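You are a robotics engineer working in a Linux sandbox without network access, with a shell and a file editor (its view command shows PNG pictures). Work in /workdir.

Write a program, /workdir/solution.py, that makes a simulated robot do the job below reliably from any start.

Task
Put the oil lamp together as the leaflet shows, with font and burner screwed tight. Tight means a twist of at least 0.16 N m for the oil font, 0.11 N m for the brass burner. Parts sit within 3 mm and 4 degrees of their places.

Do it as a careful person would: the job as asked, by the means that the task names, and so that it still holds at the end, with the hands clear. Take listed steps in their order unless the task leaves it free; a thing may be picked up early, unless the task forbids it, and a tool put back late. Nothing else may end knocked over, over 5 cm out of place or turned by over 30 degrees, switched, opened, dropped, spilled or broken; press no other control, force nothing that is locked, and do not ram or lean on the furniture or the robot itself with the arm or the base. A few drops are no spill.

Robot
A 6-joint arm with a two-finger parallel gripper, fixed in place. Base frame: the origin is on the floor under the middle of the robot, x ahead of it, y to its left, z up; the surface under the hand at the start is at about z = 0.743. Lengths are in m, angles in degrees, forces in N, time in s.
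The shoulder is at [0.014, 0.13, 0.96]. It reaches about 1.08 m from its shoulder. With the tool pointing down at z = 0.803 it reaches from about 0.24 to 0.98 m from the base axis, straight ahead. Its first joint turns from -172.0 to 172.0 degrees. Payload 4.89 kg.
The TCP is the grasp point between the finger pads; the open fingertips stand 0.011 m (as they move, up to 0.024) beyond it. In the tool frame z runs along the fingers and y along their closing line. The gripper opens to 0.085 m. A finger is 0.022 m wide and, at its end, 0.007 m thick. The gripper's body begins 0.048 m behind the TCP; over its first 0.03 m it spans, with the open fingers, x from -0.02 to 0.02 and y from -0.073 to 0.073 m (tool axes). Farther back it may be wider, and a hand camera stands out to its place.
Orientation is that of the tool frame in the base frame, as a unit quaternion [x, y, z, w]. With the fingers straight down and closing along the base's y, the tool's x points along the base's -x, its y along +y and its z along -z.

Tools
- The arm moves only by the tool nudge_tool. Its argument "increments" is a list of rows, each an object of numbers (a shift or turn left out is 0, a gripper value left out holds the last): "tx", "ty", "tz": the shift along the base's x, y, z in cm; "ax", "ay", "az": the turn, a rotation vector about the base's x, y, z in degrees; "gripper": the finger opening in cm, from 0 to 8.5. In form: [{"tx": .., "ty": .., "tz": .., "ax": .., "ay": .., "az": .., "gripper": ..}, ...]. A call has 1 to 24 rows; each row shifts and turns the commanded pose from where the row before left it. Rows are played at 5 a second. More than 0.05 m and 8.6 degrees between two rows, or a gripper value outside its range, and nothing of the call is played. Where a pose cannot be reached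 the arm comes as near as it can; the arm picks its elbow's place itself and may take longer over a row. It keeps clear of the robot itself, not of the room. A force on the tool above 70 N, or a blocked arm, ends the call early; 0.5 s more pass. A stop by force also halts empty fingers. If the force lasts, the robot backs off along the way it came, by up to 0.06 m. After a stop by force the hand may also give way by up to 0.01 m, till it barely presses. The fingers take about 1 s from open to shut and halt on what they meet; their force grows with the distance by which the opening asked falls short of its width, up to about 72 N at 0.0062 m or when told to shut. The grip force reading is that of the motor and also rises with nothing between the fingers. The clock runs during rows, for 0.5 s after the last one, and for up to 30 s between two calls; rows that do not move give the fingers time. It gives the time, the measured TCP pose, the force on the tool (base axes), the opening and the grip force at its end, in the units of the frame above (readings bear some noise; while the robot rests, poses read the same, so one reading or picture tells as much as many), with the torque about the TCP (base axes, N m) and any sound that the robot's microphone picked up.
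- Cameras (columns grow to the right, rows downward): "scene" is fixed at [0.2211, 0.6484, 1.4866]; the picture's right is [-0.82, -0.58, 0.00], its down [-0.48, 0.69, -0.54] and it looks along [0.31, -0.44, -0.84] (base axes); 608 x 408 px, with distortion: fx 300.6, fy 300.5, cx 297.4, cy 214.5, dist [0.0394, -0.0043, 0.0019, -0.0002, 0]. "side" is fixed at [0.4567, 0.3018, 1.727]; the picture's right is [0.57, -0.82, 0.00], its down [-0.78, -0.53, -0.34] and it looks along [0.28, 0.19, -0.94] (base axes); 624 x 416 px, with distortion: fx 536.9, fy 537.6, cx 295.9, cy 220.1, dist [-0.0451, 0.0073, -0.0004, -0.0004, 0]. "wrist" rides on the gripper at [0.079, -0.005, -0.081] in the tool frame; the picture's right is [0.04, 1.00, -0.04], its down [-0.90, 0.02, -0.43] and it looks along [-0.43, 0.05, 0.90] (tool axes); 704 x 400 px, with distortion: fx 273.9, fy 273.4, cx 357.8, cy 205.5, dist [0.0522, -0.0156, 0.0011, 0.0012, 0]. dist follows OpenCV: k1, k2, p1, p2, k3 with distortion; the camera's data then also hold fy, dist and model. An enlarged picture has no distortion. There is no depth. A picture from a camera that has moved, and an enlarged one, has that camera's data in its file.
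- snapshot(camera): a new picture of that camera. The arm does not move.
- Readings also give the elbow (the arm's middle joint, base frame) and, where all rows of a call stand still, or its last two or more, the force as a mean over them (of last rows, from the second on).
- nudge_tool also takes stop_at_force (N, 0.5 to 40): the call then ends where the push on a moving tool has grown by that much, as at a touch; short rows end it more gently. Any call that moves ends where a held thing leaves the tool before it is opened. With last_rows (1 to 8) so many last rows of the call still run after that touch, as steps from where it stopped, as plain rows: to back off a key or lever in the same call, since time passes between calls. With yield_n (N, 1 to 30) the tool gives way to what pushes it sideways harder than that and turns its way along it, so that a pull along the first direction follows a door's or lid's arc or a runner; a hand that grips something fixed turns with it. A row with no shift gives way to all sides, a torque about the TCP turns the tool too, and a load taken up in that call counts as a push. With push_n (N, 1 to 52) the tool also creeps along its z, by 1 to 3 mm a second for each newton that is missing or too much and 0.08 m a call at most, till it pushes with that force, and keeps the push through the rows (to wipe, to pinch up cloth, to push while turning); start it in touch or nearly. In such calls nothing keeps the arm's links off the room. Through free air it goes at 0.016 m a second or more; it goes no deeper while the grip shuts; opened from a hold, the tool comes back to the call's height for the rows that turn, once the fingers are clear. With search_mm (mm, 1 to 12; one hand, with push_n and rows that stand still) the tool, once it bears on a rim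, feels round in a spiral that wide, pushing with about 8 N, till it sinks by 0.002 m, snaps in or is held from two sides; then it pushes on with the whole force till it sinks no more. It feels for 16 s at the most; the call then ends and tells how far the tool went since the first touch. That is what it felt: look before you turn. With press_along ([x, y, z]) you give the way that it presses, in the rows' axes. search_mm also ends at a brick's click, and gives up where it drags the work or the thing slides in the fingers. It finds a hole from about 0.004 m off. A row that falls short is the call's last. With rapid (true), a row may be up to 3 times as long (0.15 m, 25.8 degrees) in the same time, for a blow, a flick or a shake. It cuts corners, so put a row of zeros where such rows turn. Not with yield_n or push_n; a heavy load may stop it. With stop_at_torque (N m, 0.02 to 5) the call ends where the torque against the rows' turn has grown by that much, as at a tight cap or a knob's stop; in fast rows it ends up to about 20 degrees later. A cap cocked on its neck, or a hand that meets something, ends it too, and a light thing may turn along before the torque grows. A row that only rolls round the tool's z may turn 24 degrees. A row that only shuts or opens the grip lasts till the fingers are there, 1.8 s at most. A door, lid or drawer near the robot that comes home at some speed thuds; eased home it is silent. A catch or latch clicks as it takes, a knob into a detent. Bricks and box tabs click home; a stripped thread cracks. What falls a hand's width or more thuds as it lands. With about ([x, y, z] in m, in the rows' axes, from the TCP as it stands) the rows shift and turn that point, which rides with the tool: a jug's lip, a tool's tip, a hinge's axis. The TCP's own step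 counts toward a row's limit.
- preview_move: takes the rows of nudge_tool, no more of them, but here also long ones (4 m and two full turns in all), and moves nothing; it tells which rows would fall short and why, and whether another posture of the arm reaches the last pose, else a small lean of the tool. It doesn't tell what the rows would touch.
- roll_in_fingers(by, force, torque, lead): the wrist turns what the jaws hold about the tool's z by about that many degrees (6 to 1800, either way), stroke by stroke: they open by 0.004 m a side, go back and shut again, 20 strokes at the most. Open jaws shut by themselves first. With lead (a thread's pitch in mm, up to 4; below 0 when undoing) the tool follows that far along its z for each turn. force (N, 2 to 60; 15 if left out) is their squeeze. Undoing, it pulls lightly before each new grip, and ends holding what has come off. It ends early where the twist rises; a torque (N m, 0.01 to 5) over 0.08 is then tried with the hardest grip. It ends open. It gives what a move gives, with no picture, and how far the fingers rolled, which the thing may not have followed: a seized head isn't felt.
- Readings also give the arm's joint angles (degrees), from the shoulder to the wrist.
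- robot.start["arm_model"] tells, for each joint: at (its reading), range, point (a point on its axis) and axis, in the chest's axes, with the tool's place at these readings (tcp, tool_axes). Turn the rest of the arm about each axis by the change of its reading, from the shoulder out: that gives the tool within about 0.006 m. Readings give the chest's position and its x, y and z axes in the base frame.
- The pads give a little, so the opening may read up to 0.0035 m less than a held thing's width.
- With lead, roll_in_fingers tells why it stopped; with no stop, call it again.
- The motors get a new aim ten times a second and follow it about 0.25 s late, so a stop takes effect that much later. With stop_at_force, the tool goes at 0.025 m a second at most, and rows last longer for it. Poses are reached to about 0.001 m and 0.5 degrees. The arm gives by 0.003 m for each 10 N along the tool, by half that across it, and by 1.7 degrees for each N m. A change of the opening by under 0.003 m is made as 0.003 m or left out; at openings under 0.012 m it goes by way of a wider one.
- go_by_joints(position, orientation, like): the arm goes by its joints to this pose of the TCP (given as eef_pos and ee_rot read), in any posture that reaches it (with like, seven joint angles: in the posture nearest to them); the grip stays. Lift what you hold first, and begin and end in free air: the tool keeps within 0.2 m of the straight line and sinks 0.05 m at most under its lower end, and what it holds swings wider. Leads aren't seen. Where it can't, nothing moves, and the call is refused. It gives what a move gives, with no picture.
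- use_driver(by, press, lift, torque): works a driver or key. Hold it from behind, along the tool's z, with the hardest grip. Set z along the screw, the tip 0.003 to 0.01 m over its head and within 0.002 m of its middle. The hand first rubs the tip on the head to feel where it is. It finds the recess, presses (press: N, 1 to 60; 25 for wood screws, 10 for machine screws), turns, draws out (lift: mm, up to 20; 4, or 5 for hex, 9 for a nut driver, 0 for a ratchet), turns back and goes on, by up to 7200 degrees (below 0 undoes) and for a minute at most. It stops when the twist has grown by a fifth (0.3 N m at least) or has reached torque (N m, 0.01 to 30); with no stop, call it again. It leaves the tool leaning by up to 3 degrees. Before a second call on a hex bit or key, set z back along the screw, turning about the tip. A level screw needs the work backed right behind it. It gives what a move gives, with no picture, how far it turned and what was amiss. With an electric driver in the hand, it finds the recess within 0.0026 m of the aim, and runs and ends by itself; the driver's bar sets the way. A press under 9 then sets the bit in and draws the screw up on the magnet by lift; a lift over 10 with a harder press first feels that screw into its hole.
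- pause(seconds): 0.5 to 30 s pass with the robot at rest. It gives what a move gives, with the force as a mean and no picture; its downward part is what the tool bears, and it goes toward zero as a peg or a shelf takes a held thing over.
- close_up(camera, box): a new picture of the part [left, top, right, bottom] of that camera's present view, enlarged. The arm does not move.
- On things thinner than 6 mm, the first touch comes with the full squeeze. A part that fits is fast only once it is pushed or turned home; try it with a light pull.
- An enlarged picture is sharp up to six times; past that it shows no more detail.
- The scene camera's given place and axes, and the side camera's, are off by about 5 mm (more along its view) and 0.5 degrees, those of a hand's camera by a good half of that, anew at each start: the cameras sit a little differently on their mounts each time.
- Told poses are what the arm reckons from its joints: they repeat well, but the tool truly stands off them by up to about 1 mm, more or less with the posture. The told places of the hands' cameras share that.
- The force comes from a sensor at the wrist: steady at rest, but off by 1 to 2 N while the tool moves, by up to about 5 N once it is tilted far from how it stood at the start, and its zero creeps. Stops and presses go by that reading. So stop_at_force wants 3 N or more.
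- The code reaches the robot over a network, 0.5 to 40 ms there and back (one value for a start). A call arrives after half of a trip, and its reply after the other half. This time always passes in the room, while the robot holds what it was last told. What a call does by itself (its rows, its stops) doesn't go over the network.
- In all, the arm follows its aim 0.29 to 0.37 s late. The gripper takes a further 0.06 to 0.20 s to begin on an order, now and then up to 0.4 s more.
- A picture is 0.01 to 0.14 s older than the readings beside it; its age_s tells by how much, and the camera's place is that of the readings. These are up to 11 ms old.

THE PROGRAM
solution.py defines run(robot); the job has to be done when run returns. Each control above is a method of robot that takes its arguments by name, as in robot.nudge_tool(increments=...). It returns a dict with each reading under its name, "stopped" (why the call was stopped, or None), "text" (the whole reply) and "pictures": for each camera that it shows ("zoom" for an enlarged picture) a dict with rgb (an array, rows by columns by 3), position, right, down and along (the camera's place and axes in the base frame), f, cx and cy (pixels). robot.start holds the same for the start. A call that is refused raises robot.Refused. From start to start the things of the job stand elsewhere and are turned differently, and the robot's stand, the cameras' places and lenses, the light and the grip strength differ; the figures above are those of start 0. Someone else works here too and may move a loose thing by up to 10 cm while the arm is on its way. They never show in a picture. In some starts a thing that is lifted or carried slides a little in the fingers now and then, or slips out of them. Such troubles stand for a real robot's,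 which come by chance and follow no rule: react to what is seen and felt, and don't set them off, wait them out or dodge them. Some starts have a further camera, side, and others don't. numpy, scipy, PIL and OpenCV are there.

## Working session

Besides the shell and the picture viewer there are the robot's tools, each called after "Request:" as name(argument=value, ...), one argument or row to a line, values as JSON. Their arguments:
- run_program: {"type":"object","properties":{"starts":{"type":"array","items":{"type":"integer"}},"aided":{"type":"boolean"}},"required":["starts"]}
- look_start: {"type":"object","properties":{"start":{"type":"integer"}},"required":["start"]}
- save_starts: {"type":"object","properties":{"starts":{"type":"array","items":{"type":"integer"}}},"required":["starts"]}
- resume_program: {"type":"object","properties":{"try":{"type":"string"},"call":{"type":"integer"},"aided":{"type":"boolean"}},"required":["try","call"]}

Start 0 reads:
time_s: 0.0
eef_pos: [0.5238, 0.3069, 1.0016]
ee_rot: [-0.001, 1.0, 0.0, 0.001]
ft_force: [0.0, 0.0, 0.0]
wrist_torque: [0.0, 0.0, 0.0]
width: 0.0851
finger_force: 0.1
joint angles: [19.6, 9.7, 0.0, 100.5, 110.3, 90.0, 19.5]
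elbow: [0.125, 0.0309, 1.3789]
chest position: [0.0, 0.0, 0.96]
chest axes: [[1.0, 0.0, 0.0], [0.0, 1.0, 0.0], [0.0, 0.0, 1.0]]
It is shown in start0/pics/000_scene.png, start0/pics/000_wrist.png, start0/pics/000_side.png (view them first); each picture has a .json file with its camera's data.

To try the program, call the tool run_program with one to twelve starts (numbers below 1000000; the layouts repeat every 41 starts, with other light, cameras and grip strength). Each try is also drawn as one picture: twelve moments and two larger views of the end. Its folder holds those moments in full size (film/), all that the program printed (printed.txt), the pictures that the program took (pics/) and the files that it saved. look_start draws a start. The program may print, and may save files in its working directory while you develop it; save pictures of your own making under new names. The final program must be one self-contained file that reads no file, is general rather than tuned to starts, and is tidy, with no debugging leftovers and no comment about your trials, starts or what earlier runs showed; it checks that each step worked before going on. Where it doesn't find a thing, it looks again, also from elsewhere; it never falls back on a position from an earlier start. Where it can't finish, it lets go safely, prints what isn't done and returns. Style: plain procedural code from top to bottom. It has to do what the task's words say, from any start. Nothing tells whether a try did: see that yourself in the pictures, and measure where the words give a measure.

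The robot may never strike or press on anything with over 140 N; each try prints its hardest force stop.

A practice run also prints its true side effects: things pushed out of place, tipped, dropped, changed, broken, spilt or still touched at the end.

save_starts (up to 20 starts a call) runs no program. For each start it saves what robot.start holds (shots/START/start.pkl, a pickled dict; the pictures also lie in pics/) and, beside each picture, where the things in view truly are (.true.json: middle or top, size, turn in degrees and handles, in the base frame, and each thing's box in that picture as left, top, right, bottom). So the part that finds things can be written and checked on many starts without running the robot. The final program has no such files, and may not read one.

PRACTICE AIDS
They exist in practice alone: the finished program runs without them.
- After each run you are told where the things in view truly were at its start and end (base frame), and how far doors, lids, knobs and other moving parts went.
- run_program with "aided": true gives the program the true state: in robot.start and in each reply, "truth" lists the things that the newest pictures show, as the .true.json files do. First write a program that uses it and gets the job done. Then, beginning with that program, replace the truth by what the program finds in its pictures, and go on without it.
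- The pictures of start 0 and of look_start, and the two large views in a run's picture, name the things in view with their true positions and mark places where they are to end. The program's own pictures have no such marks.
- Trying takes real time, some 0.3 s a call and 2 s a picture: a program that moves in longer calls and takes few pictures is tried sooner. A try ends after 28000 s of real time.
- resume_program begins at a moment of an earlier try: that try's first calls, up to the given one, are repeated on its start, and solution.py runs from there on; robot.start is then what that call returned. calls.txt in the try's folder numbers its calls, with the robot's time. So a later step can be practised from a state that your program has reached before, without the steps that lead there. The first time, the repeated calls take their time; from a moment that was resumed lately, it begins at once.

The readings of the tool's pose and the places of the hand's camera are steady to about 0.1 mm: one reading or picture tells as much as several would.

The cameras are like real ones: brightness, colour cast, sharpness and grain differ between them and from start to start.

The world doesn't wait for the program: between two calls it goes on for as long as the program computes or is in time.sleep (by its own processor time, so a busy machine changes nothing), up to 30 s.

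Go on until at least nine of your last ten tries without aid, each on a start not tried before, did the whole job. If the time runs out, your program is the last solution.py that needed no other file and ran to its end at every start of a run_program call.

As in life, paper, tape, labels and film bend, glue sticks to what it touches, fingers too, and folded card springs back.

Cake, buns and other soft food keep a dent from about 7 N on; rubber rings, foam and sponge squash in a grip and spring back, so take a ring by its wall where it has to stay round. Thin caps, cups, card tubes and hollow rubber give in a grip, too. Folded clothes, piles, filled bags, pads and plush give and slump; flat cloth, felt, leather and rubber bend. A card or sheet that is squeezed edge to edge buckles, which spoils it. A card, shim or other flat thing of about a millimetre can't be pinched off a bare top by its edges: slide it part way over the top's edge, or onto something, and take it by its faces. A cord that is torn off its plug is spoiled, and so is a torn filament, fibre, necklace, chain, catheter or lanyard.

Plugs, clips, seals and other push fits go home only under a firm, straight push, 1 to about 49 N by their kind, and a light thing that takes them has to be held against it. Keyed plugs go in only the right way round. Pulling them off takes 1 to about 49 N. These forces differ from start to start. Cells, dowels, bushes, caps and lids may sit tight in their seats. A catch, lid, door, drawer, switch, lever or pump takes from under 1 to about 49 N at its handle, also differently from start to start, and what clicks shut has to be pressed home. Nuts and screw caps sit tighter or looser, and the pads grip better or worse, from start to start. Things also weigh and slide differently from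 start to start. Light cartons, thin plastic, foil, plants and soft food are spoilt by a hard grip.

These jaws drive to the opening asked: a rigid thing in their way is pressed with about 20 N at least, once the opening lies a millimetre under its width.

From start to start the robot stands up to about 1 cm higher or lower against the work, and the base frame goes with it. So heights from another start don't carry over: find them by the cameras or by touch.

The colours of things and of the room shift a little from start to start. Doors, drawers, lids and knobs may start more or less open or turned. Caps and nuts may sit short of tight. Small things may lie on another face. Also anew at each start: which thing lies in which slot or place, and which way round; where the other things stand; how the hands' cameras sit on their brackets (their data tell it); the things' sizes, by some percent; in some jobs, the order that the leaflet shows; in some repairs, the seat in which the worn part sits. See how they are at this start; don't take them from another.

```bash
cd /workdir; ls -laR . | head -50; cat start0/pics/*.json; nproc; python3 -V
```

```text
.:
total 16
drwxr-xr-x  4 agent agent 4096 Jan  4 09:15 .
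drwxr-xr-x 22 root  root  4096 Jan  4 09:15 ..
drwxr-xr-x  2 agent agent 4096 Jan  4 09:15 pics
drwxr-xr-x  3 agent agent 4096 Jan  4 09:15 start0

./pics:
total 8
drwxr-xr-x 2 agent agent 4096 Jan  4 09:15 .
drwxr-xr-x 4 agent agent 4096 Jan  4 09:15 ..

./start0:
total 12
drwxr-xr-x 3 agent agent 4096 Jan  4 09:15 .
drwxr-xr-x 4 agent agent 4096 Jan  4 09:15 ..
drwxr-xr-x 2 agent agent 4096 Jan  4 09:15 pics

./start0/pics:
total 1112
drwxr-xr-x 2 agent agent   4096 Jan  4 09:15 .
drwxr-xr-x 3 agent agent   4096 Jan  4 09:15 ..
-rw-r--r-- 1 agent agent    278 Jan  1  1970 000_scene.json
-rw-r--r-- 1 agent agent 353970 Jan  1  1970 000_scene.png
-rw-r--r-- 1 agent agent    276 Jan  1  1970 000_side.json
-rw-r--r-- 1 agent agent 402058 Jan  1  1970 000_side.png
-rw-r--r-- 1 agent agent    276 Jan  1  1970 000_wrist.json
-rw-r--r-- 1 agent agent 355353 Jan  1  1970 000_wrist.png
{"position": [0.2211, 0.6484, 1.4866], "right": [-0.8172, -0.5763, 0.0], "down": [-0.4834, 0.6855, -0.5444], "along": [0.3137, -0.4449, -0.8388], "f": 300.6, "cx": 297.4, "cy": 214.5, "fy": 300.5, "dist": [0.0394, -0.0043, 0.0019, -0.0002, 0], "model": "radial", "age_s": 0.053}{"position": [0.4567, 0.3018, 1.727], "right": [0.5664, -0.8241, 0.0], "down": [-0.776, -0.5333, -0.3368], "along": [0.2776, 0.1908, -0.9416], "f": 536.9, "cx": 295.9, "cy": 220.1, "fy": 537.6, "dist": [-0.0451, 0.0073, -0.0004, -0.0004, 0], "model": "radial", "age_s": 0.067}{"position": [0.4453, 0.3009, 1.0828], "right": [-0.0455, 0.9982, 0.0385], "down": [0.9017, 0.0245, 0.4316], "along": [0.4299, 0.0544, -0.9012], "f": 273.9, "cx": 357.8, "cy": 205.5, "fy": 273.4, "dist": [0.0522, -0.0156, 0.0011, 0.0012, 0], "model": "radial", "age_s": 0.021}2
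Python 3.13.15
```

View /workdir/start0/pics/000_scene.png

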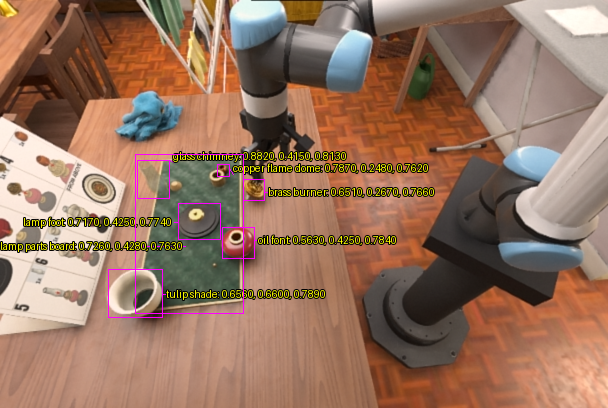

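View /workdir/start0/pics/000_wrist.png

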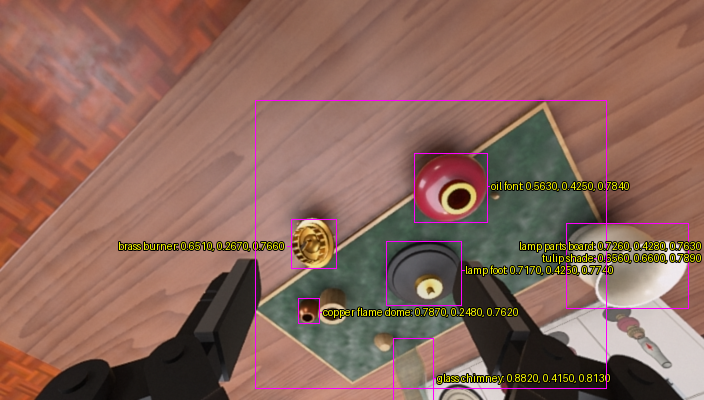

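View /workdir/start0/pics/000_side.png

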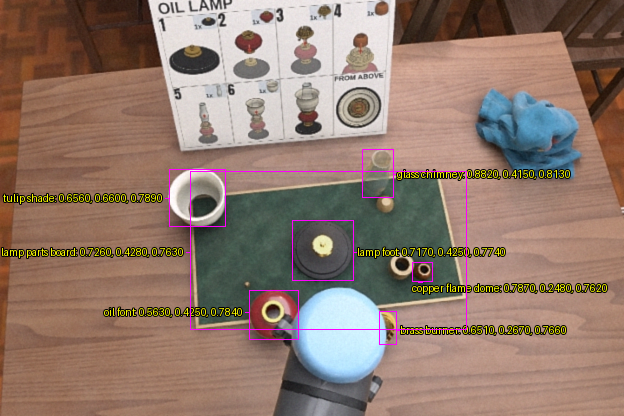

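Request:
save_starts(
  starts=[0,1,2,3,4,5,6,7,8,9,10,11,12,13,14,15,16,17,18,19],
)

```text
shots/0: start.pkl, pics/000_scene.true.json, pics/000_wrist.true.json, pics/000_side.true.json
shots/1: start.pkl, pics/000_scene.true.json, pics/000_wrist.true.json, pics/000_side.true.json
shots/2: start.pkl, pics/000_scene.true.json, pics/000_wrist.true.json, pics/000_side.true.json
shots/3: start.pkl, pics/000_scene.true.json, pics/000_wrist.true.json, pics/000_side.true.json
shots/4: start.pkl, pics/000_scene.true.json, pics/000_wrist.true.json, pics/000_side.true.json
shots/5: start.pkl, pics/000_scene.true.json, pics/000_wrist.true.json, pics/000_side.true.json
shots/6: start.pkl, pics/000_scene.true.json, pics/000_wrist.true.json, pics/000_side.true.json
shots/7: start.pkl, pics/000_scene.true.json, pics/000_wrist.true.json, pics/000_side.true.json
shots/8: start.pkl, pics/000_scene.true.json, pics/000_wrist.true.json, pics/000_side.true.json
shots/9: start.pkl, pics/000_scene.true.json, pics/000_wrist.true.json, pics/000_side.true.json
shots/10: start.pkl, pics/000_scene.true.json, pics/000_wrist.true.json, pics/000_side.true.json
shots/11: start.pkl, pics/000_scene.true.json, pics/000_wrist.true.json, pics/000_side.true.json
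shots/12: start.pkl, pics/000_scene.true.json, pics/000_wrist.true.json, pics/000_side.true.json
shots/13: start.pkl, pics/000_scene.true.json, pics/000_wrist.true.json, pics/000_side.true.json
shots/14: start.pkl, pics/000_scene.true.json, pics/000_wrist.true.json, pics/000_side.true.json
shots/15: start.pkl, pics/000_scene.true.json, pics/000_wrist.true.json, pics/000_side.true.json
shots/16: start.pkl, pics/000_scene.true.json, pics/000_wrist.true.json, pics/000_side.true.json
shots/17: start.pkl, pics/000_scene.true.json, pics/000_wrist.true.json, pics/000_side.true.json
shots/18: start.pkl, pics/000_scene.true.json, pics/000_wrist.true.json, pics/000_side.true.json
shots/19: start.pkl, pics/000_scene.true.json, pics/000_wrist.true.json, pics/000_side.true.json
```

Request:
look_start(
  start=1,
)

```text
time_s: 0.0
eef_pos: [0.5372, 0.1602, 1.0035]
ee_rot: [-0.001, 1.0, 0.002, 0.0]
ft_force: [0.0, 0.0, 0.0]
wrist_torque: [0.0, 0.0, 0.0]
width: 0.085
finger_force: 0.1
joint angles: [3.0, 2.5, 0.0, 108.3, 110.8, 89.8, 3.0]
elbow: [0.078, 0.0081, 1.385]
chest position: [0.0, 0.0001, 0.96]
chest axes: [[1.0, 0.0003, 0.0], [-0.0003, 1.0, 0.0], [0.0, 0.0, 1.0]]
pictures: runs/002_start1/pics/000_scene.png, runs/002_start1/pics/000_wrist.png, runs/002_start1/pics/000_side.png
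```

Request:
save_starts(
  starts=[20,21,22,23,24,25,26,27,28,29,30,31,32,33,34,35,36,37,38,39],
)

```text
shots/20: start.pkl, pics/000_scene.true.json, pics/000_wrist.true.json, pics/000_side.true.json
shots/21: start.pkl, pics/000_scene.true.json, pics/000_wrist.true.json, pics/000_side.true.json
shots/22: start.pkl, pics/000_scene.true.json, pics/000_wrist.true.json, pics/000_side.true.json
shots/23: start.pkl, pics/000_scene.true.json, pics/000_wrist.true.json, pics/000_side.true.json
shots/24: start.pkl, pics/000_scene.true.json, pics/000_wrist.true.json, pics/000_side.true.json
shots/25: start.pkl, pics/000_scene.true.json, pics/000_wrist.true.json, pics/000_side.true.json
shots/26: start.pkl, pics/000_scene.true.json, pics/000_wrist.true.json, pics/000_side.true.json
shots/27: start.pkl, pics/000_scene.true.json, pics/000_wrist.true.json, pics/000_side.true.json
shots/28: start.pkl, pics/000_scene.true.json, pics/000_wrist.true.json, pics/000_side.true.json
shots/29: start.pkl, pics/000_scene.true.json, pics/000_wrist.true.json, pics/000_side.true.json
shots/30: start.pkl, pics/000_scene.true.json, pics/000_wrist.true.json, pics/000_side.true.json
shots/31: start.pkl, pics/000_scene.true.json, pics/000_wrist.true.json, pics/000_side.true.json
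shots/32: start.pkl, pics/000_scene.true.json, pics/000_wrist.true.json, pics/000_side.true.json
shots/33: start.pkl, pics/000_scene.true.json, pics/000_wrist.true.json, pics/000_side.true.json
shots/34: start.pkl, pics/000_scene.true.json, pics/000_wrist.true.json, pics/000_side.true.json
shots/35: start.pkl, pics/000_scene.true.json, pics/000_wrist.true.json, pics/000_side.true.json
shots/36: start.pkl, pics/000_scene.true.json, pics/000_wrist.true.json, pics/000_side.true.json
shots/37: start.pkl, pics/000_scene.true.json, pics/000_wrist.true.json, pics/000_side.true.json
shots/38: start.pkl, pics/000_scene.true.json, pics/000_wrist.true.json, pics/000_side.true.json
shots/39: start.pkl, pics/000_scene.true.json, pics/000_wrist.true.json, pics/000_side.true.json
```

```bash
cd /workdir; ls shots/0 shots/0/pics; cat shots/0/pics/000_scene.true.json; echo; python3 -c "
import pickle
d=pickle.load(open('shots/0/start.pkl','rb'))
for k,v in d.items():
    if k=='pictures':
        for c,p in v.items(): print(c,{a:(b.shape if a=='rgb' else b) for a,b in p.items()})
    else: print(k,v)
"; pip list 2>/dev/null
```

```text
shots/0:
pics
start.pkl

shots/0/pics:
000_scene.json
000_scene.png
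000_scene.true.json
000_side.json
000_side.png
000_side.true.json
000_wrist.json
000_wrist.png
000_wrist.true.json
{"time_s": 0.0, "things": [{"name": "lamp foot", "centre": [0.717, 0.425, 0.774], "size": [0.115, 0.115, 0.047], "yaw": -126.0, "tilt": 0, "foot_top_z": [0.751, 0.798], "box": [178, 203, 220, 239]}, {"name": "copper flame dome", "centre": [0.787, 0.248, 0.762], "size": [0.033, 0.031, 0.023], "yaw": -112.0, "tilt": 0, "foot_top_z": [0.751, 0.774], "box": [217, 164, 229, 176]}, {"name": "glass chimney", "centre": [0.882, 0.415, 0.813], "size": [0.052, 0.052, 0.124], "yaw": -163.0, "tilt": 0, "foot_top_z": [0.751, 0.875], "box": [137, 160, 169, 198]}, {"name": "tulip shade", "centre": [0.656, 0.66, 0.789], "size": [0.102, 0.102, 0.076], "yaw": -119.0, "tilt": 0, "foot_top_z": [0.751, 0.827], "box": [108, 269, 162, 317]}, {"name": "oil font", "centre": [0.563, 0.425, 0.784], "size": [0.086, 0.086, 0.066], "yaw": 38.0, "tilt": 0, "foot_top_z": [0.751, 0.817], "box": [222, 227, 254, 258]}, {"name": "brass burner", "centre": [0.651, 0.267, 0.766], "size": [0.066, 0.072, 0.062], "yaw": -29.0, "tilt": 39, "foot_top_z": [0.719, 0.812], "box": [243, 179, 264, 200]}, {"name": "lamp parts board", "centre": [0.726, 0.428, 0.763], "size": [0.498, 0.259, 0.041], "yaw": -49.0, "tilt": 0, "foot_top_z": [0.743, 0.784], "box": [135, 154, 243, 313]}]}
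stopped None
text time_s: 0.0
eef_pos: [0.5238, 0.3069, 1.0016]
ee_rot: [-0.001, 1.0, 0.0, 0.001]
ft_force: [0.0, 0.0, 0.0]
wrist_torque: [0.0, 0.0, 0.0]
width: 0.0851
finger_force: 0.1
joint angles: [19.6, 9.7, 0.0, 100.5, 110.3, 90.0, 19.5]
elbow: [0.125, 0.0309, 1.3789]
chest position: [0.0, 0.0, 0.96]
chest axes: [[1.0, 0.0, 0.0], [0.0, 1.0, 0.0], [0.0, 0.0, 1.0]]
time_s 0.0
eef_pos [0.5238, 0.3069, 1.0016]
ee_rot [-0.001, 1.0, 0.0, 0.001]
ft_force [0.0, 0.0, 0.0]
wrist_torque [0.0, 0.0, 0.0]
width 0.0851
finger_force 0.1
joint angles [19.6, 9.7, 0.0, 100.5, 110.3, 90.0, 19.5]
elbow [0.125, 0.0309, 1.3789]
chest position [0.0, 0.0, 0.96]
chest axes [[1.0, 0.0, 0.0], [0.0, 1.0, 0.0], [0.0, 0.0, 1.0]]
scene {'position': array([0.2211, 0.6484, 1.4866]), 'right': array([-0.8172, -0.5763,  0.    ]), 'down': array([-0.4834,  0.6855, -0.5444]), 'along': array([ 0.3137, -0.4449, -0.8388]), 'f': 300.6, 'cx': 297.4, 'cy': 214.5, 'fy': 300.5, 'dist': array([ 0.0394, -0.0043,  0.0019, -0.0002,  0.    ]), 'model': 'radial', 'age_s': 0.053, 'rgb': (408, 608, 3)}
wrist {'position': array([0.4453, 0.3009, 1.0828]), 'right': array([-0.0455,  0.9982,  0.0385]), 'down': array([0.9017, 0.0245, 0.4316]), 'along': array([ 0.4299,  0.0544, -0.9012]), 'f': 273.9, 'cx': 357.8, 'cy': 205.5, 'fy': 273.4, 'dist': array([ 0.0522, -0.0156,  0.0011,  0.0012,  0.    ]), 'model': 'radial', 'age_s': 0.021, 'rgb': (400, 704, 3)}
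side {'position': array([0.4567, 0.3018, 1.727 ]), 'right': array([ 0.5664, -0.8241,  0.    ]), 'down': array([-0.776 , -0.5333, -0.3368]), 'along': array([ 0.2776,  0.1908, -0.9416]), 'f': 536.9, 'cx': 295.9, 'cy': 220.1, 'fy': 537.6, 'dist': array([-0.0451,  0.0073, -0.0004, -0.0004,  0.    ]), 'model': 'radial', 'age_s': 0.067, 'rgb': (416, 624, 3)}
arm_model {'at': [19.55, 9.7, 0.0, 100.5, 110.26, 90.03, 19.5], 'range': [[-170.0, 170.0], [-95.0, 112.0], [0.0, 0.0], [2.0, 164.0], [-66.0, 273.0], [-170.0, 170.0], [-175.0, 175.0]], 'point': [[0.06, 0.0, 0.0], [0.0138, 0.13, 0.0], [0.0138, 0.13, 0.0], [0.1251, 0.0306, 0.4189], [0.4718, 0.1537, 0.2835], [0.4293, 0.2734, 0.2835], [0.5236, 0.3068, 0.1836]], 'axis': [[0.0, 0.0, 1.0], [-0.3347, 0.9423, 0.0], [0.0, 0.0, 0.0], [-0.3347, 0.9423, 0.0], [0.3347, -0.9423, 0.0], [-0.9423, -0.3347, -0.0009], [0.001, -0.0002, -1.0]], 'slides': [False, False, False, False, False, False, False], 'tcp': [0.5238, 0.3068, 0.0416], 'tool_axes': [[-1.0, -0.0009, -0.001], [-0.0009, 1.0, -0.0002], [0.001, -0.0002, -1.0]]}
```

Request:
save_starts(
  starts=[40,41,42,43,44,45,46,47,82,83,84,85,123,124],
)

```text
shots/40: start.pkl, pics/000_scene.true.json, pics/000_wrist.true.json, pics/000_side.true.json
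shots/41: start.pkl, pics/000_scene.true.json, pics/000_wrist.true.json, pics/000_side.true.json
shots/42: start.pkl, pics/000_scene.true.json, pics/000_wrist.true.json, pics/000_side.true.json
shots/43: start.pkl, pics/000_scene.true.json, pics/000_wrist.true.json, pics/000_side.true.json
shots/44: start.pkl, pics/000_scene.true.json, pics/000_wrist.true.json, pics/000_side.true.json
shots/45: start.pkl, pics/000_scene.true.json, pics/000_wrist.true.json, pics/000_side.true.json
shots/46: start.pkl, pics/000_scene.true.json, pics/000_wrist.true.json, pics/000_side.true.json
shots/47: start.pkl, pics/000_scene.true.json, pics/000_wrist.true.json, pics/000_side.true.json
shots/82: start.pkl, pics/000_scene.true.json, pics/000_wrist.true.json, pics/000_side.true.json
shots/83: start.pkl, pics/000_scene.true.json, pics/000_wrist.true.json, pics/000_side.true.json
shots/84: start.pkl, pics/000_scene.true.json, pics/000_wrist.true.json, pics/000_side.true.json
shots/85: start.pkl, pics/000_scene.true.json, pics/000_wrist.true.json, pics/000_side.true.json
shots/123: start.pkl, pics/000_scene.true.json, pics/000_wrist.true.json, pics/000_side.true.json
shots/124: start.pkl, pics/000_scene.true.json, pics/000_wrist.true.json, pics/000_side.true.json
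```

```bash
cd /workdir; cat > dump.py <<'E'
import json,pickle,sys,glob
for s in sorted(int(p.split('/')[1]) for p in glob.glob('shots/*')):
    d=pickle.load(open(f'shots/{s}/start.pkl','rb'))
    th={}
    for c in d['pictures']:
        for t in json.load(open(f'shots/{s}/pics/000_{c}.true.json'))['things']: th[t['name']]=t
    if s<8 or s>40 and s<43:
      print(s,d['eef_pos'],list(d['pictures']), [ (p['rgb'].shape,p['f']) for p in d['pictures'].values()])
      for n in sorted(th):
        t=th[n];print('   ',n,t['centre'],t['size'],t['yaw'],t['tilt'],t['foot_top_z'])
E
python3 dump.py; python3 -c "import cv2,scipy,numpy;print(cv2.__version__,scipy.__version__,numpy.__version__)"; python3 -c "import torch"; python3 -c "import sklearn"; python3 -c "import matplotlib"; which gcc g++; free -g
```

```text
0 [0.5238, 0.3069, 1.0016] ['scene', 'wrist', 'side'] [((408, 608, 3), 300.6), ((400, 704, 3), 273.9), ((416, 624, 3), 536.9)]
    brass burner [0.651, 0.267, 0.766] [0.066, 0.072, 0.062] -29.0 39 [0.719, 0.812]
    copper flame dome [0.787, 0.248, 0.762] [0.033, 0.031, 0.023] -112.0 0 [0.751, 0.774]
    glass chimney [0.882, 0.415, 0.813] [0.052, 0.052, 0.124] -163.0 0 [0.751, 0.875]
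    lamp foot [0.717, 0.425, 0.774] [0.115, 0.115, 0.047] -126.0 0 [0.751, 0.798]
    lamp parts board [0.726, 0.428, 0.763] [0.498, 0.259, 0.041] -49.0 0 [0.743, 0.784]
    oil font [0.563, 0.425, 0.784] [0.086, 0.086, 0.066] 38.0 0 [0.751, 0.817]
    tulip shade [0.656, 0.66, 0.789] [0.102, 0.102, 0.076] -119.0 0 [0.751, 0.827]
1 [0.5372, 0.1602, 1.0035] ['scene', 'wrist', 'side'] [((408, 608, 3), 236.9), ((400, 704, 3), 284.3), ((416, 624, 3), 494.0)]
    brass burner [0.646, 0.407, 0.785] [0.066, 0.072, 0.062] -73.0 0 [0.754, 0.816]
    copper flame dome [0.65, 0.536, 0.765] [0.033, 0.031, 0.023] 13.0 0 [0.754, 0.777]
    glass chimney [0.744, 0.557, 0.816] [0.052, 0.052, 0.125] -51.0 0 [0.754, 0.878]
    lamp foot [0.506, 0.551, 0.777] [0.116, 0.116, 0.047] 156.0 0 [0.754, 0.801]
    oil font [0.357, 0.698, 0.787] [0.086, 0.086, 0.066] -120.0 0 [0.754, 0.82]
    tulip shade [0.481, 0.727, 0.792] [0.102, 0.102, 0.076] 50.0 0 [0.754, 0.83]
2 [0.3381, 0.4004, 1.0076] ['scene', 'wrist', 'side'] [((408, 608, 3), 241.9), ((400, 704, 3), 275.5), ((416, 624, 3), 346.4)]
    brass burner [0.72, 0.23, 0.772] [0.065, 0.071, 0.061] 174.0 0 [0.741, 0.802]
    copper flame dome [0.808, 0.285, 0.752] [0.033, 0.031, 0.023] -82.0 0 [0.741, 0.764]
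    glass chimney [0.868, 0.411, 0.803] [0.052, 0.052, 0.124] 148.0 0 [0.741, 0.865]
    lamp foot [0.573, 0.39, 0.764] [0.115, 0.115, 0.047] 171.0 0 [0.741, 0.788]
    lamp parts board [0.695, 0.426, 0.753] [0.496, 0.258, 0.041] -50.0 0 [0.733, 0.774]
    oil font [0.511, 0.487, 0.774] [0.085, 0.085, 0.065] 117.0 0 [0.741, 0.806]
    tulip shade [0.706, 0.514, 0.779] [0.101, 0.101, 0.075] 140.0 0 [0.741, 0.816]
3 [0.3998, 0.3172, 1.0195] ['scene', 'wrist', 'side'] [((408, 608, 3), 225.4), ((400, 704, 3), 228.2), ((416, 624, 3), 545.8)]
    brass burner [0.652, 0.28, 0.78] [0.063, 0.069, 0.059] -164.0 0 [0.75, 0.809]
    copper flame dome [0.715, 0.277, 0.761] [0.032, 0.03, 0.022] 65.0 0 [0.75, 0.772]
    glass chimney [0.522, 0.474, 0.81] [0.05, 0.05, 0.119] -130.0 0 [0.75, 0.869]
    lamp foot [0.829, 0.388, 0.772] [0.111, 0.111, 0.045] 5.0 0 [0.75, 0.795]
    lamp parts board [0.643, 0.499, 0.762] [0.478, 0.248, 0.039] -61.0 0 [0.742, 0.781]
    oil font [0.49, 0.633, 0.781] [0.082, 0.082, 0.063] 81.0 0 [0.75, 0.813]
    tulip shade [0.603, 0.709, 0.786] [0.097, 0.097, 0.073] -35.0 0 [0.75, 0.823]
4 [0.0729, 0.46, 1.082] ['scene', 'wrist', 'side'] [((408, 608, 3), 232.1), ((400, 704, 3), 286.3), ((416, 624, 3), 456.7)]
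    brass burner [0.681, 0.399, 0.787] [0.066, 0.072, 0.062] -102.0 0 [0.756, 0.818]
    copper flame dome [0.576, 0.431, 0.765] [0.033, 0.031, 0.023] -138.0 22 [0.747, 0.783]
    glass chimney [0.632, 0.564, 0.818] [0.052, 0.052, 0.124] 107.0 0 [0.756, 0.881]
    lamp foot [0.452, 0.524, 0.78] [0.115, 0.115, 0.047] 72.0 0 [0.756, 0.803]
    oil font [0.303, 0.62, 0.789] [0.086, 0.086, 0.066] 25.0 0 [0.756, 0.822]
    tulip shade [0.361, 0.74, 0.794] [0.102, 0.102, 0.076] -154.0 0 [0.756, 0.832]
5 [0.0652, 0.4598, 1.0788] ['scene', 'wrist', 'side'] [((408, 608, 3), 246.5), ((400, 704, 3), 261.4), ((416, 624, 3), 456.7)]
    brass burner [0.683, 0.218, 0.776] [0.062, 0.068, 0.058] 121.0 0 [0.746, 0.805]
    copper flame dome [0.587, 0.316, 0.757] [0.031, 0.03, 0.022] -37.0 0 [0.747, 0.768]
    glass chimney [0.785, 0.43, 0.805] [0.049, 0.049, 0.118] 113.0 0 [0.747, 0.864]
    lamp foot [0.581, 0.442, 0.769] [0.109, 0.109, 0.044] -51.0 0 [0.747, 0.791]
    oil font [0.453, 0.52, 0.778] [0.081, 0.081, 0.062] 171.0 0 [0.747, 0.809]
    tulip shade [0.674, 0.549, 0.782] [0.096, 0.096, 0.071] 49.0 0 [0.747, 0.818]
6 [0.084, 0.5034, 1.0139] ['scene', 'wrist', 'side'] [((408, 608, 3), 218.3), ((400, 704, 3), 250.0), ((416, 624, 3), 391.3)]
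    brass burner [0.653, 0.288, 0.767] [0.063, 0.068, 0.059] 166.0 0 [0.738, 0.797]
    copper flame dome [0.719, 0.233, 0.746] [0.031, 0.03, 0.022] -150.0 21 [0.729, 0.763]
    glass chimney [0.792, 0.394, 0.797] [0.049, 0.049, 0.118] -119.0 0 [0.738, 0.856]
    lamp foot [0.617, 0.418, 0.76] [0.11, 0.11, 0.045] 124.0 0 [0.738, 0.782]
    oil font [0.405, 0.56, 0.769] [0.081, 0.081, 0.063] 103.0 0 [0.738, 0.8]
    tulip shade [0.576, 0.672, 0.774] [0.097, 0.097, 0.072] -144.0 0 [0.738, 0.81]
7 [0.483, -0.1482, 1.0624] ['scene', 'wrist', 'side'] [((408, 608, 3), 243.1), ((400, 704, 3), 255.7), ((416, 624, 3), 445.3)]
    brass burner [0.853, 0.347, 0.776] [0.064, 0.069, 0.06] 9.0 53 [0.73, 0.822]
    copper flame dome [0.934, 0.335, 0.766] [0.032, 0.03, 0.022] 81.0 0 [0.755, 0.777]
    glass chimney [0.877, 0.235, 0.815] [0.05, 0.05, 0.121] -49.0 0 [0.755, 0.876]
    lamp foot [0.82, 0.429, 0.778] [0.112, 0.112, 0.045] -61.0 0 [0.755, 0.8]
    oil font [0.642, 0.507, 0.787] [0.083, 0.083, 0.064] -180.0 0 [0.755, 0.819]
    tulip shade [0.778, 0.627, 0.792] [0.098, 0.098, 0.073] 31.0 0 [0.755, 0.828]
41 [0.5603, 0.0131, 1.0338] ['scene', 'wrist', 'side'] [((408, 608, 3), 272.0), ((400, 704, 3), 252.4), ((416, 624, 3), 508.7)]
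    brass burner [0.652, 0.268, 0.766] [0.066, 0.072, 0.062] -29.0 39 [0.719, 0.812]
    copper flame dome [0.787, 0.248, 0.762] [0.033, 0.031, 0.023] -112.0 0 [0.751, 0.774]
    glass chimney [0.882, 0.415, 0.813] [0.052, 0.052, 0.124] -163.0 0 [0.751, 0.875]
    lamp foot [0.717, 0.425, 0.774] [0.115, 0.115, 0.047] -126.0 0 [0.751, 0.798]
    oil font [0.563, 0.425, 0.784] [0.086, 0.086, 0.066] 38.0 0 [0.751, 0.817]
    tulip shade [0.656, 0.66, 0.789] [0.102, 0.102, 0.076] -119.0 0 [0.751, 0.827]
42 [0.4006, 0.1679, 1.054] ['scene', 'wrist', 'side'] [((408, 608, 3), 253.8), ((400, 704, 3), 264.2), ((416, 624, 3), 476.7)]
    brass burner [0.646, 0.407, 0.785] [0.066, 0.072, 0.062] -73.0 0 [0.754, 0.816]
    copper flame dome [0.65, 0.536, 0.765] [0.033, 0.031, 0.023] 13.0 0 [0.754, 0.777]
    glass chimney [0.744, 0.557, 0.816] [0.052, 0.052, 0.125] -51.0 0 [0.754, 0.878]
    lamp foot [0.506, 0.551, 0.777] [0.116, 0.116, 0.047] 156.0 0 [0.754, 0.801]
    oil font [0.358, 0.697, 0.787] [0.086, 0.086, 0.066] -120.0 0 [0.754, 0.82]
    tulip shade [0.481, 0.726, 0.792] [0.102, 0.102, 0.076] 50.0 0 [0.754, 0.83]
4.12.0 1.16.1 2.3.5
               total        used        free      shared  buff/cache   available
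Mem:               3           0           3           0           0           3
Swap:              0           0           0Traceback (most recent call last):
  File "<string>", line 1, in <module>
    import torch
ModuleNotFoundError: No module named 'torch'
Traceback (most recent call last):
  File "<string>", line 1, in <module>
    import sklearn
ModuleNotFoundError: No module named 'sklearn'
Traceback (most recent call last):
  File "<string>", line 1, in <module>
    import matplotlib
ModuleNotFoundError: No module named 'matplotlib'
which: no gcc in (/usr/local/sbin:/usr/local/bin:/usr/sbin:/usr/bin:/sbin:/bin)
which: no g++ in (/usr/local/sbin:/usr/local/bin:/usr/sbin:/usr/bin:/sbin:/bin)
```

```bash
cd /workdir; cat > dump.py <<'E'
import json,pickle,sys,glob,numpy as np
for s in sorted(int(p.split('/')[1]) for p in glob.glob('shots/*')):
    d=pickle.load(open(f'shots/{s}/start.pkl','rb'))
    th={}
    for c in d['pictures']:
        for t in json.load(open(f'shots/{s}/pics/000_{c}.true.json'))['things']: th[t['name']]=t
    print(s,len(d['pictures']),end=' ')
    for n in sorted(th):
        t=th[n];c=t['centre'];print(n.split()[-1][:4],'%.2f,%.2f'%(c[0],c[1]),'r%.2f'%np.hypot(c[0],c[1]),'t%d'%t['tilt'],end=' | ')
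    print(th['glass chimney']['size'][2], th['lamp foot']['foot_top_z'][0])
E
python3 dump.py
cat > mont.py <<'E'
import sys,cv2,numpy as np,pickle
cam=sys.argv[1]; ss=[int(a) for a in sys.argv[3:]]
ims=[]
for s in ss:
    im=pickle.load(open(f'shots/{s}/start.pkl','rb'))['pictures'][cam]['rgb'][:,:,::-1].copy()
    cv2.putText(im,str(s),(5,25),0,0.9,(0,255,255),2); ims.append(im)
n=3
while len(ims)%n: ims.append(ims[0]*0)
cv2.imwrite(sys.argv[2],np.vstack([np.hstack(ims[i:i+n]) for i in range(0,len(ims),n)]))
E
python3 mont.py side /tmp/a.png 1 2 3 4 5 6 7 8 9; python3 mont.py scene /tmp/b.png 1 2 3 4 5 6 7 8 9
```

```text
0 3 burn 0.65,0.27 r0.70 t39 | dome 0.79,0.25 r0.83 t0 | chim 0.88,0.41 r0.97 t0 | foot 0.72,0.42 r0.83 t0 | boar 0.73,0.43 r0.84 t0 | font 0.56,0.42 r0.71 t0 | shad 0.66,0.66 r0.93 t0 | 0.124 0.751
1 3 burn 0.65,0.41 r0.76 t0 | dome 0.65,0.54 r0.84 t0 | chim 0.74,0.56 r0.93 t0 | foot 0.51,0.55 r0.75 t0 | font 0.36,0.70 r0.78 t0 | shad 0.48,0.73 r0.87 t0 | 0.125 0.754
2 3 burn 0.72,0.23 r0.76 t0 | dome 0.81,0.28 r0.86 t0 | chim 0.87,0.41 r0.96 t0 | foot 0.57,0.39 r0.69 t0 | boar 0.69,0.43 r0.82 t0 | font 0.51,0.49 r0.71 t0 | shad 0.71,0.51 r0.87 t0 | 0.124 0.741
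3 3 burn 0.65,0.28 r0.71 t0 | dome 0.71,0.28 r0.77 t0 | chim 0.52,0.47 r0.71 t0 | foot 0.83,0.39 r0.92 t0 | boar 0.64,0.50 r0.81 t0 | font 0.49,0.63 r0.80 t0 | shad 0.60,0.71 r0.93 t0 | 0.119 0.75
4 3 burn 0.68,0.40 r0.79 t0 | dome 0.58,0.43 r0.72 t22 | chim 0.63,0.56 r0.85 t0 | foot 0.45,0.52 r0.69 t0 | font 0.30,0.62 r0.69 t0 | shad 0.36,0.74 r0.82 t0 | 0.124 0.756
5 3 burn 0.68,0.22 r0.72 t0 | dome 0.59,0.32 r0.67 t0 | chim 0.79,0.43 r0.90 t0 | foot 0.58,0.44 r0.73 t0 | font 0.45,0.52 r0.69 t0 | shad 0.67,0.55 r0.87 t0 | 0.118 0.747
6 3 burn 0.65,0.29 r0.71 t0 | dome 0.72,0.23 r0.76 t21 | chim 0.79,0.39 r0.88 t0 | foot 0.62,0.42 r0.75 t0 | font 0.41,0.56 r0.69 t0 | shad 0.58,0.67 r0.89 t0 | 0.118 0.738
7 3 burn 0.85,0.35 r0.92 t53 | dome 0.93,0.34 r0.99 t0 | chim 0.88,0.23 r0.91 t0 | foot 0.82,0.43 r0.93 t0 | font 0.64,0.51 r0.82 t0 | shad 0.78,0.63 r1.00 t0 | 0.121 0.755
8 3 burn 0.96,0.47 r1.07 t30 | dome 0.83,0.44 r0.94 t0 | chim 0.89,0.34 r0.96 t0 | foot 0.74,0.49 r0.89 t0 | font 0.62,0.45 r0.77 t0 | shad 0.67,0.68 r0.95 t0 | 0.118 0.75
9 3 burn 0.65,0.30 r0.71 t0 | dome 0.80,0.44 r0.91 t0 | chim 0.60,0.39 r0.71 t0 | foot 0.54,0.49 r0.73 t0 | font 0.37,0.59 r0.69 t50 | shad 0.67,0.63 r0.92 t0 | 0.117 0.75
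10 3 burn 0.69,0.05 r0.69 t0 | dome 0.75,0.04 r0.75 t0 | chim 0.77,0.16 r0.78 t0 | foot 0.60,0.26 r0.66 t0 | font 0.54,0.44 r0.69 t0 | shad 0.68,0.47 r0.82 t0 | 0.124 0.742
11 3 burn 0.58,0.37 r0.68 t0 | dome 0.64,0.35 r0.73 t0 | chim 0.72,0.58 r0.92 t0 | foot 0.43,0.44 r0.61 t7 | boar 0.51,0.54 r0.74 t0 | font 0.28,0.56 r0.63 t0 | shad 0.37,0.69 r0.78 t0 | 0.117 0.733
12 3 burn 0.75,0.28 r0.80 t0 | dome 0.75,0.18 r0.77 t17 | chim 0.85,0.37 r0.93 t0 | foot 0.67,0.41 r0.79 t0 | font 0.53,0.47 r0.71 t0 | shad 0.61,0.62 r0.87 t0 | 0.12 0.741
13 3 burn 0.56,0.38 r0.68 t39 | dome 0.76,0.34 r0.83 t0 | chim 0.84,0.43 r0.95 t0 | foot 0.65,0.49 r0.81 t0 | font 0.51,0.61 r0.79 t0 | shad 0.65,0.64 r0.91 t0 | 0.116 0.751
14 3 burn 0.51,0.53 r0.74 t0 | dome 0.74,0.40 r0.84 t0 | chim 0.62,0.45 r0.76 t0 | foot 0.60,0.60 r0.85 t0 | font 0.38,0.59 r0.70 t0 | shad 0.49,0.78 r0.92 t0 | 0.122 0.744
15 3 burn 0.62,0.28 r0.68 t0 | dome 0.72,0.22 r0.76 t0 | chim 0.72,0.30 r0.78 t0 | foot 0.61,0.42 r0.74 t0 | font 0.50,0.54 r0.74 t0 | shad 0.55,0.65 r0.85 t0 | 0.123 0.74
16 3 burn 0.63,0.54 r0.83 t0 | dome 0.61,0.74 r0.96 t0 | chim 0.43,0.63 r0.76 t0 | foot 0.47,0.73 r0.87 t0 | font 0.29,0.76 r0.81 t0 | shad 0.40,0.86 r0.95 t0 | 0.12 0.739
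17 3 burn 0.58,0.30 r0.66 t0 | dome 0.65,0.31 r0.72 t0 | chim 0.70,0.43 r0.82 t0 | foot 0.48,0.45 r0.66 t0 | font 0.32,0.52 r0.61 t0 | shad 0.46,0.71 r0.85 t0 | 0.124 0.747
18 3 burn 0.79,0.34 r0.86 t39 | dome 0.79,0.51 r0.94 t0 | chim 0.66,0.43 r0.79 t0 | foot 0.65,0.56 r0.86 t0 | boar 0.64,0.58 r0.86 t0 | font 0.47,0.59 r0.76 t0 | shad 0.54,0.73 r0.90 t0 | 0.121 0.738
19 3 burn 0.66,0.30 r0.73 t0 | dome 0.56,0.41 r0.70 t18 | chim 0.71,0.42 r0.83 t0 | foot 0.57,0.52 r0.77 t0 | font 0.49,0.62 r0.79 t0 | shad 0.60,0.69 r0.92 t0 | 0.123 0.744
20 3 burn 0.51,0.43 r0.67 t39 | dome 0.68,0.25 r0.73 t0 | chim 0.93,0.54 r1.08 t95 | foot 0.63,0.51 r0.81 t0 | font 0.50,0.61 r0.80 t0 | shad 0.61,0.70 r0.93 t0 | 0.122 0.753
21 3 burn 0.57,0.31 r0.65 t0 | dome 0.65,0.39 r0.76 t0 | chim 0.35,0.31 r0.47 t95 | foot 0.52,0.50 r0.72 t0 | font 0.37,0.50 r0.62 t0 | shad 0.44,0.61 r0.76 t0 | 0.123 0.755
22 3 burn 0.69,0.45 r0.82 t0 | dome 0.78,0.65 r1.01 t0 | chim 0.53,0.57 r0.78 t0 | foot 0.61,0.64 r0.89 t0 | boar 0.61,0.64 r0.89 t0 | font 0.46,0.64 r0.78 t0 | shad 0.46,0.85 r0.97 t0 | 0.123 0.751
23 3 burn 0.60,0.33 r0.68 t0 | dome 0.75,0.23 r0.78 t0 | chim 0.52,0.41 r0.66 t0 | foot 0.59,0.47 r0.76 t0 | font 0.40,0.59 r0.71 t0 | shad 0.54,0.71 r0.89 t0 | 0.123 0.742
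24 3 burn 0.51,0.46 r0.68 t0 | dome 0.47,0.58 r0.74 t0 | chim 0.64,0.62 r0.89 t0 | foot 0.37,0.59 r0.70 t0 | font 0.21,0.59 r0.63 t52 | shad 0.47,0.75 r0.88 t0 | 0.118 0.744
25 3 burn 0.57,0.33 r0.65 t39 | dome 0.73,0.54 r0.91 t0 | chim 0.41,0.31 r0.52 t95 | foot 0.54,0.55 r0.77 t0 | font 0.39,0.49 r0.62 t0 | shad 0.56,0.68 r0.88 t0 | 0.12 0.741
26 3 burn 0.52,0.35 r0.62 t0 | dome 0.59,0.43 r0.73 t0 | chim 0.82,0.53 r0.97 t95 | foot 0.45,0.46 r0.64 t0 | boar 0.54,0.50 r0.74 t0 | font 0.39,0.66 r0.76 t0 | shad 0.51,0.71 r0.87 t0 | 0.116 0.74
27 3 burn 0.71,0.47 r0.86 t0 | dome 0.79,0.53 r0.95 t0 | chim 0.66,0.63 r0.91 t0 | foot 0.61,0.54 r0.82 t0 | font 0.45,0.59 r0.74 t52 | shad 0.62,0.81 r1.02 t0 | 0.122 0.752
28 3 burn 0.79,0.35 r0.87 t57 | dome 0.92,0.42 r1.01 t18 | chim 0.81,0.24 r0.85 t0 | foot 0.66,0.38 r0.76 t0 | font 0.55,0.55 r0.77 t0 | shad 0.79,0.53 r0.95 t0 | 0.122 0.747
29 3 burn 0.50,0.42 r0.65 t0 | dome 0.74,0.29 r0.80 t0 | chim 0.57,0.31 r0.66 t0 | foot 0.55,0.51 r0.75 t0 | font 0.40,0.50 r0.64 t0 | shad 0.48,0.70 r0.85 t0 | 0.124 0.738
30 3 burn 0.62,0.56 r0.83 t0 | dome 0.50,0.51 r0.72 t0 | chim 0.59,0.49 r0.76 t0 | foot 0.48,0.65 r0.81 t0 | font 0.22,0.71 r0.75 t0 | shad 0.40,0.88 r0.96 t0 | 0.12 0.748
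31 3 burn 0.76,0.23 r0.80 t0 | dome 0.56,0.28 r0.63 t21 | chim 0.87,0.26 r0.91 t0 | foot 0.66,0.32 r0.73 t0 | font 0.49,0.46 r0.68 t0 | shad 0.67,0.54 r0.86 t0 | 0.122 0.739
32 3 burn 0.70,0.28 r0.75 t0 | dome 0.78,0.21 r0.80 t0 | chim 0.89,0.40 r0.98 t0 | foot 0.66,0.47 r0.81 t0 | boar 0.69,0.50 r0.85 t0 | font 0.49,0.57 r0.75 t0 | shad 0.64,0.68 r0.93 t0 | 0.12 0.756
33 3 burn 0.52,0.45 r0.69 t0 | dome 0.64,0.37 r0.73 t0 | chim 0.66,0.49 r0.82 t0 | foot 0.53,0.58 r0.78 t0 | font 0.39,0.58 r0.70 t0 | shad 0.47,0.76 r0.89 t0 | 0.118 0.742
34 3 burn 0.70,0.44 r0.83 t0 | dome 0.75,0.33 r0.82 t0 | chim 0.65,0.35 r0.74 t0 | foot 0.54,0.47 r0.72 t0 | font 0.45,0.60 r0.75 t0 | shad 0.61,0.69 r0.93 t0 | 0.124 0.74
35 3 burn 0.70,0.35 r0.79 t0 | dome 0.58,0.33 r0.67 t19 | chim 0.69,0.45 r0.82 t0 | foot 0.53,0.52 r0.74 t0 | font 0.38,0.63 r0.73 t0 | shad 0.49,0.77 r0.91 t0 | 0.122 0.757
36 3 burn 0.76,0.27 r0.81 t0 | dome 0.73,0.19 r0.75 t0 | chim 0.85,0.37 r0.93 t0 | foot 0.68,0.42 r0.79 t0 | font 0.45,0.40 r0.60 t52 | shad 0.66,0.62 r0.91 t0 | 0.124 0.741
37 3 burn 0.83,0.26 r0.87 t0 | dome 0.95,0.44 r1.05 t0 | chim 0.85,0.39 r0.93 t0 | foot 0.67,0.39 r0.77 t0 | font 0.54,0.56 r0.78 t0 | shad 0.72,0.53 r0.89 t0 | 0.122 0.743
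38 3 burn 0.77,0.18 r0.79 t0 | dome 0.86,0.28 r0.90 t0 | chim 0.98,0.35 r1.04 t0 | foot 0.77,0.37 r0.85 t0 | font 0.56,0.53 r0.78 t0 | shad 0.69,0.61 r0.92 t0 | 0.117 0.743
39 3 burn 0.69,0.44 r0.82 t0 | dome 0.76,0.34 r0.83 t21 | chim 0.83,0.50 r0.96 t0 | foot 0.57,0.51 r0.77 t0 | boar 0.63,0.58 r0.86 t0 | font 0.46,0.67 r0.81 t0 | shad 0.65,0.72 r0.97 t0 | 0.125 0.748
40 3 burn 0.72,0.23 r0.76 t0 | dome 0.83,0.32 r0.89 t0 | chim 0.90,0.35 r0.97 t0 | foot 0.73,0.41 r0.84 t0 | font 0.61,0.39 r0.72 t0 | shad 0.68,0.68 r0.96 t0 | 0.123 0.743
41 3 burn 0.65,0.27 r0.70 t39 | dome 0.79,0.25 r0.83 t0 | chim 0.88,0.41 r0.97 t0 | foot 0.72,0.42 r0.83 t0 | font 0.56,0.42 r0.71 t0 | shad 0.66,0.66 r0.93 t0 | 0.124 0.751
42 3 burn 0.65,0.41 r0.76 t0 | dome 0.65,0.54 r0.84 t0 | chim 0.74,0.56 r0.93 t0 | foot 0.51,0.55 r0.75 t0 | font 0.36,0.70 r0.78 t0 | shad 0.48,0.73 r0.87 t0 | 0.125 0.754
43 3 burn 0.72,0.23 r0.76 t0 | dome 0.81,0.28 r0.86 t0 | chim 0.87,0.41 r0.96 t0 | foot 0.57,0.39 r0.69 t0 | font 0.51,0.49 r0.71 t0 | shad 0.71,0.51 r0.87 t0 | 0.124 0.741
44 3 burn 0.65,0.28 r0.71 t0 | dome 0.71,0.28 r0.77 t0 | chim 0.52,0.47 r0.71 t0 | foot 0.83,0.39 r0.92 t0 | boar 0.64,0.50 r0.81 t0 | font 0.49,0.63 r0.80 t0 | shad 0.60,0.71 r0.93 t0 | 0.119 0.75
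45 3 burn 0.68,0.40 r0.79 t0 | dome 0.58,0.43 r0.72 t22 | chim 0.63,0.56 r0.85 t0 | foot 0.45,0.52 r0.69 t0 | font 0.30,0.62 r0.69 t0 | shad 0.36,0.74 r0.82 t0 | 0.124 0.756
46 3 burn 0.68,0.22 r0.72 t0 | dome 0.59,0.32 r0.67 t0 | chim 0.79,0.43 r0.90 t0 | foot 0.58,0.44 r0.73 t0 | font 0.45,0.52 r0.69 t0 | shad 0.67,0.55 r0.87 t0 | 0.118 0.747
47 3 burn 0.65,0.29 r0.71 t0 | dome 0.72,0.23 r0.76 t21 | chim 0.79,0.39 r0.88 t0 | foot 0.62,0.42 r0.75 t0 | boar 0.62,0.48 r0.79 t0 | font 0.41,0.56 r0.69 t0 | shad 0.58,0.67 r0.89 t0 | 0.118 0.738
82 3 burn 0.65,0.27 r0.71 t39 | dome 0.79,0.25 r0.83 t0 | chim 0.88,0.41 r0.97 t0 | foot 0.72,0.43 r0.83 t0 | font 0.56,0.42 r0.71 t0 | shad 0.66,0.66 r0.93 t0 | 0.124 0.751
83 3 burn 0.65,0.41 r0.76 t0 | dome 0.65,0.54 r0.84 t0 | chim 0.74,0.56 r0.93 t0 | foot 0.51,0.55 r0.75 t0 | font 0.36,0.70 r0.78 t0 | shad 0.48,0.73 r0.87 t0 | 0.125 0.754
84 3 burn 0.72,0.23 r0.76 t0 | dome 0.81,0.28 r0.86 t0 | chim 0.87,0.41 r0.96 t0 | foot 0.57,0.39 r0.69 t0 | boar 0.69,0.43 r0.82 t0 | font 0.51,0.49 r0.71 t0 | shad 0.71,0.51 r0.87 t0 | 0.124 0.741
85 3 burn 0.65,0.28 r0.71 t0 | dome 0.71,0.28 r0.77 t0 | chim 0.52,0.47 r0.71 t0 | foot 0.83,0.39 r0.92 t0 | font 0.49,0.63 r0.80 t0 | shad 0.60,0.71 r0.93 t0 | 0.119 0.75
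123 3 burn 0.65,0.27 r0.70 t39 | dome 0.79,0.25 r0.83 t0 | chim 0.88,0.41 r0.97 t0 | foot 0.72,0.42 r0.83 t0 | boar 0.73,0.43 r0.84 t0 | font 0.56,0.42 r0.71 t0 | shad 0.66,0.66 r0.93 t0 | 0.124 0.751
124 3 burn 0.65,0.41 r0.76 t0 | dome 0.65,0.54 r0.84 t0 | chim 0.74,0.56 r0.93 t0 | foot 0.51,0.55 r0.75 t0 | font 0.36,0.70 r0.78 t0 | shad 0.48,0.73 r0.87 t0 | 0.125 0.754
```

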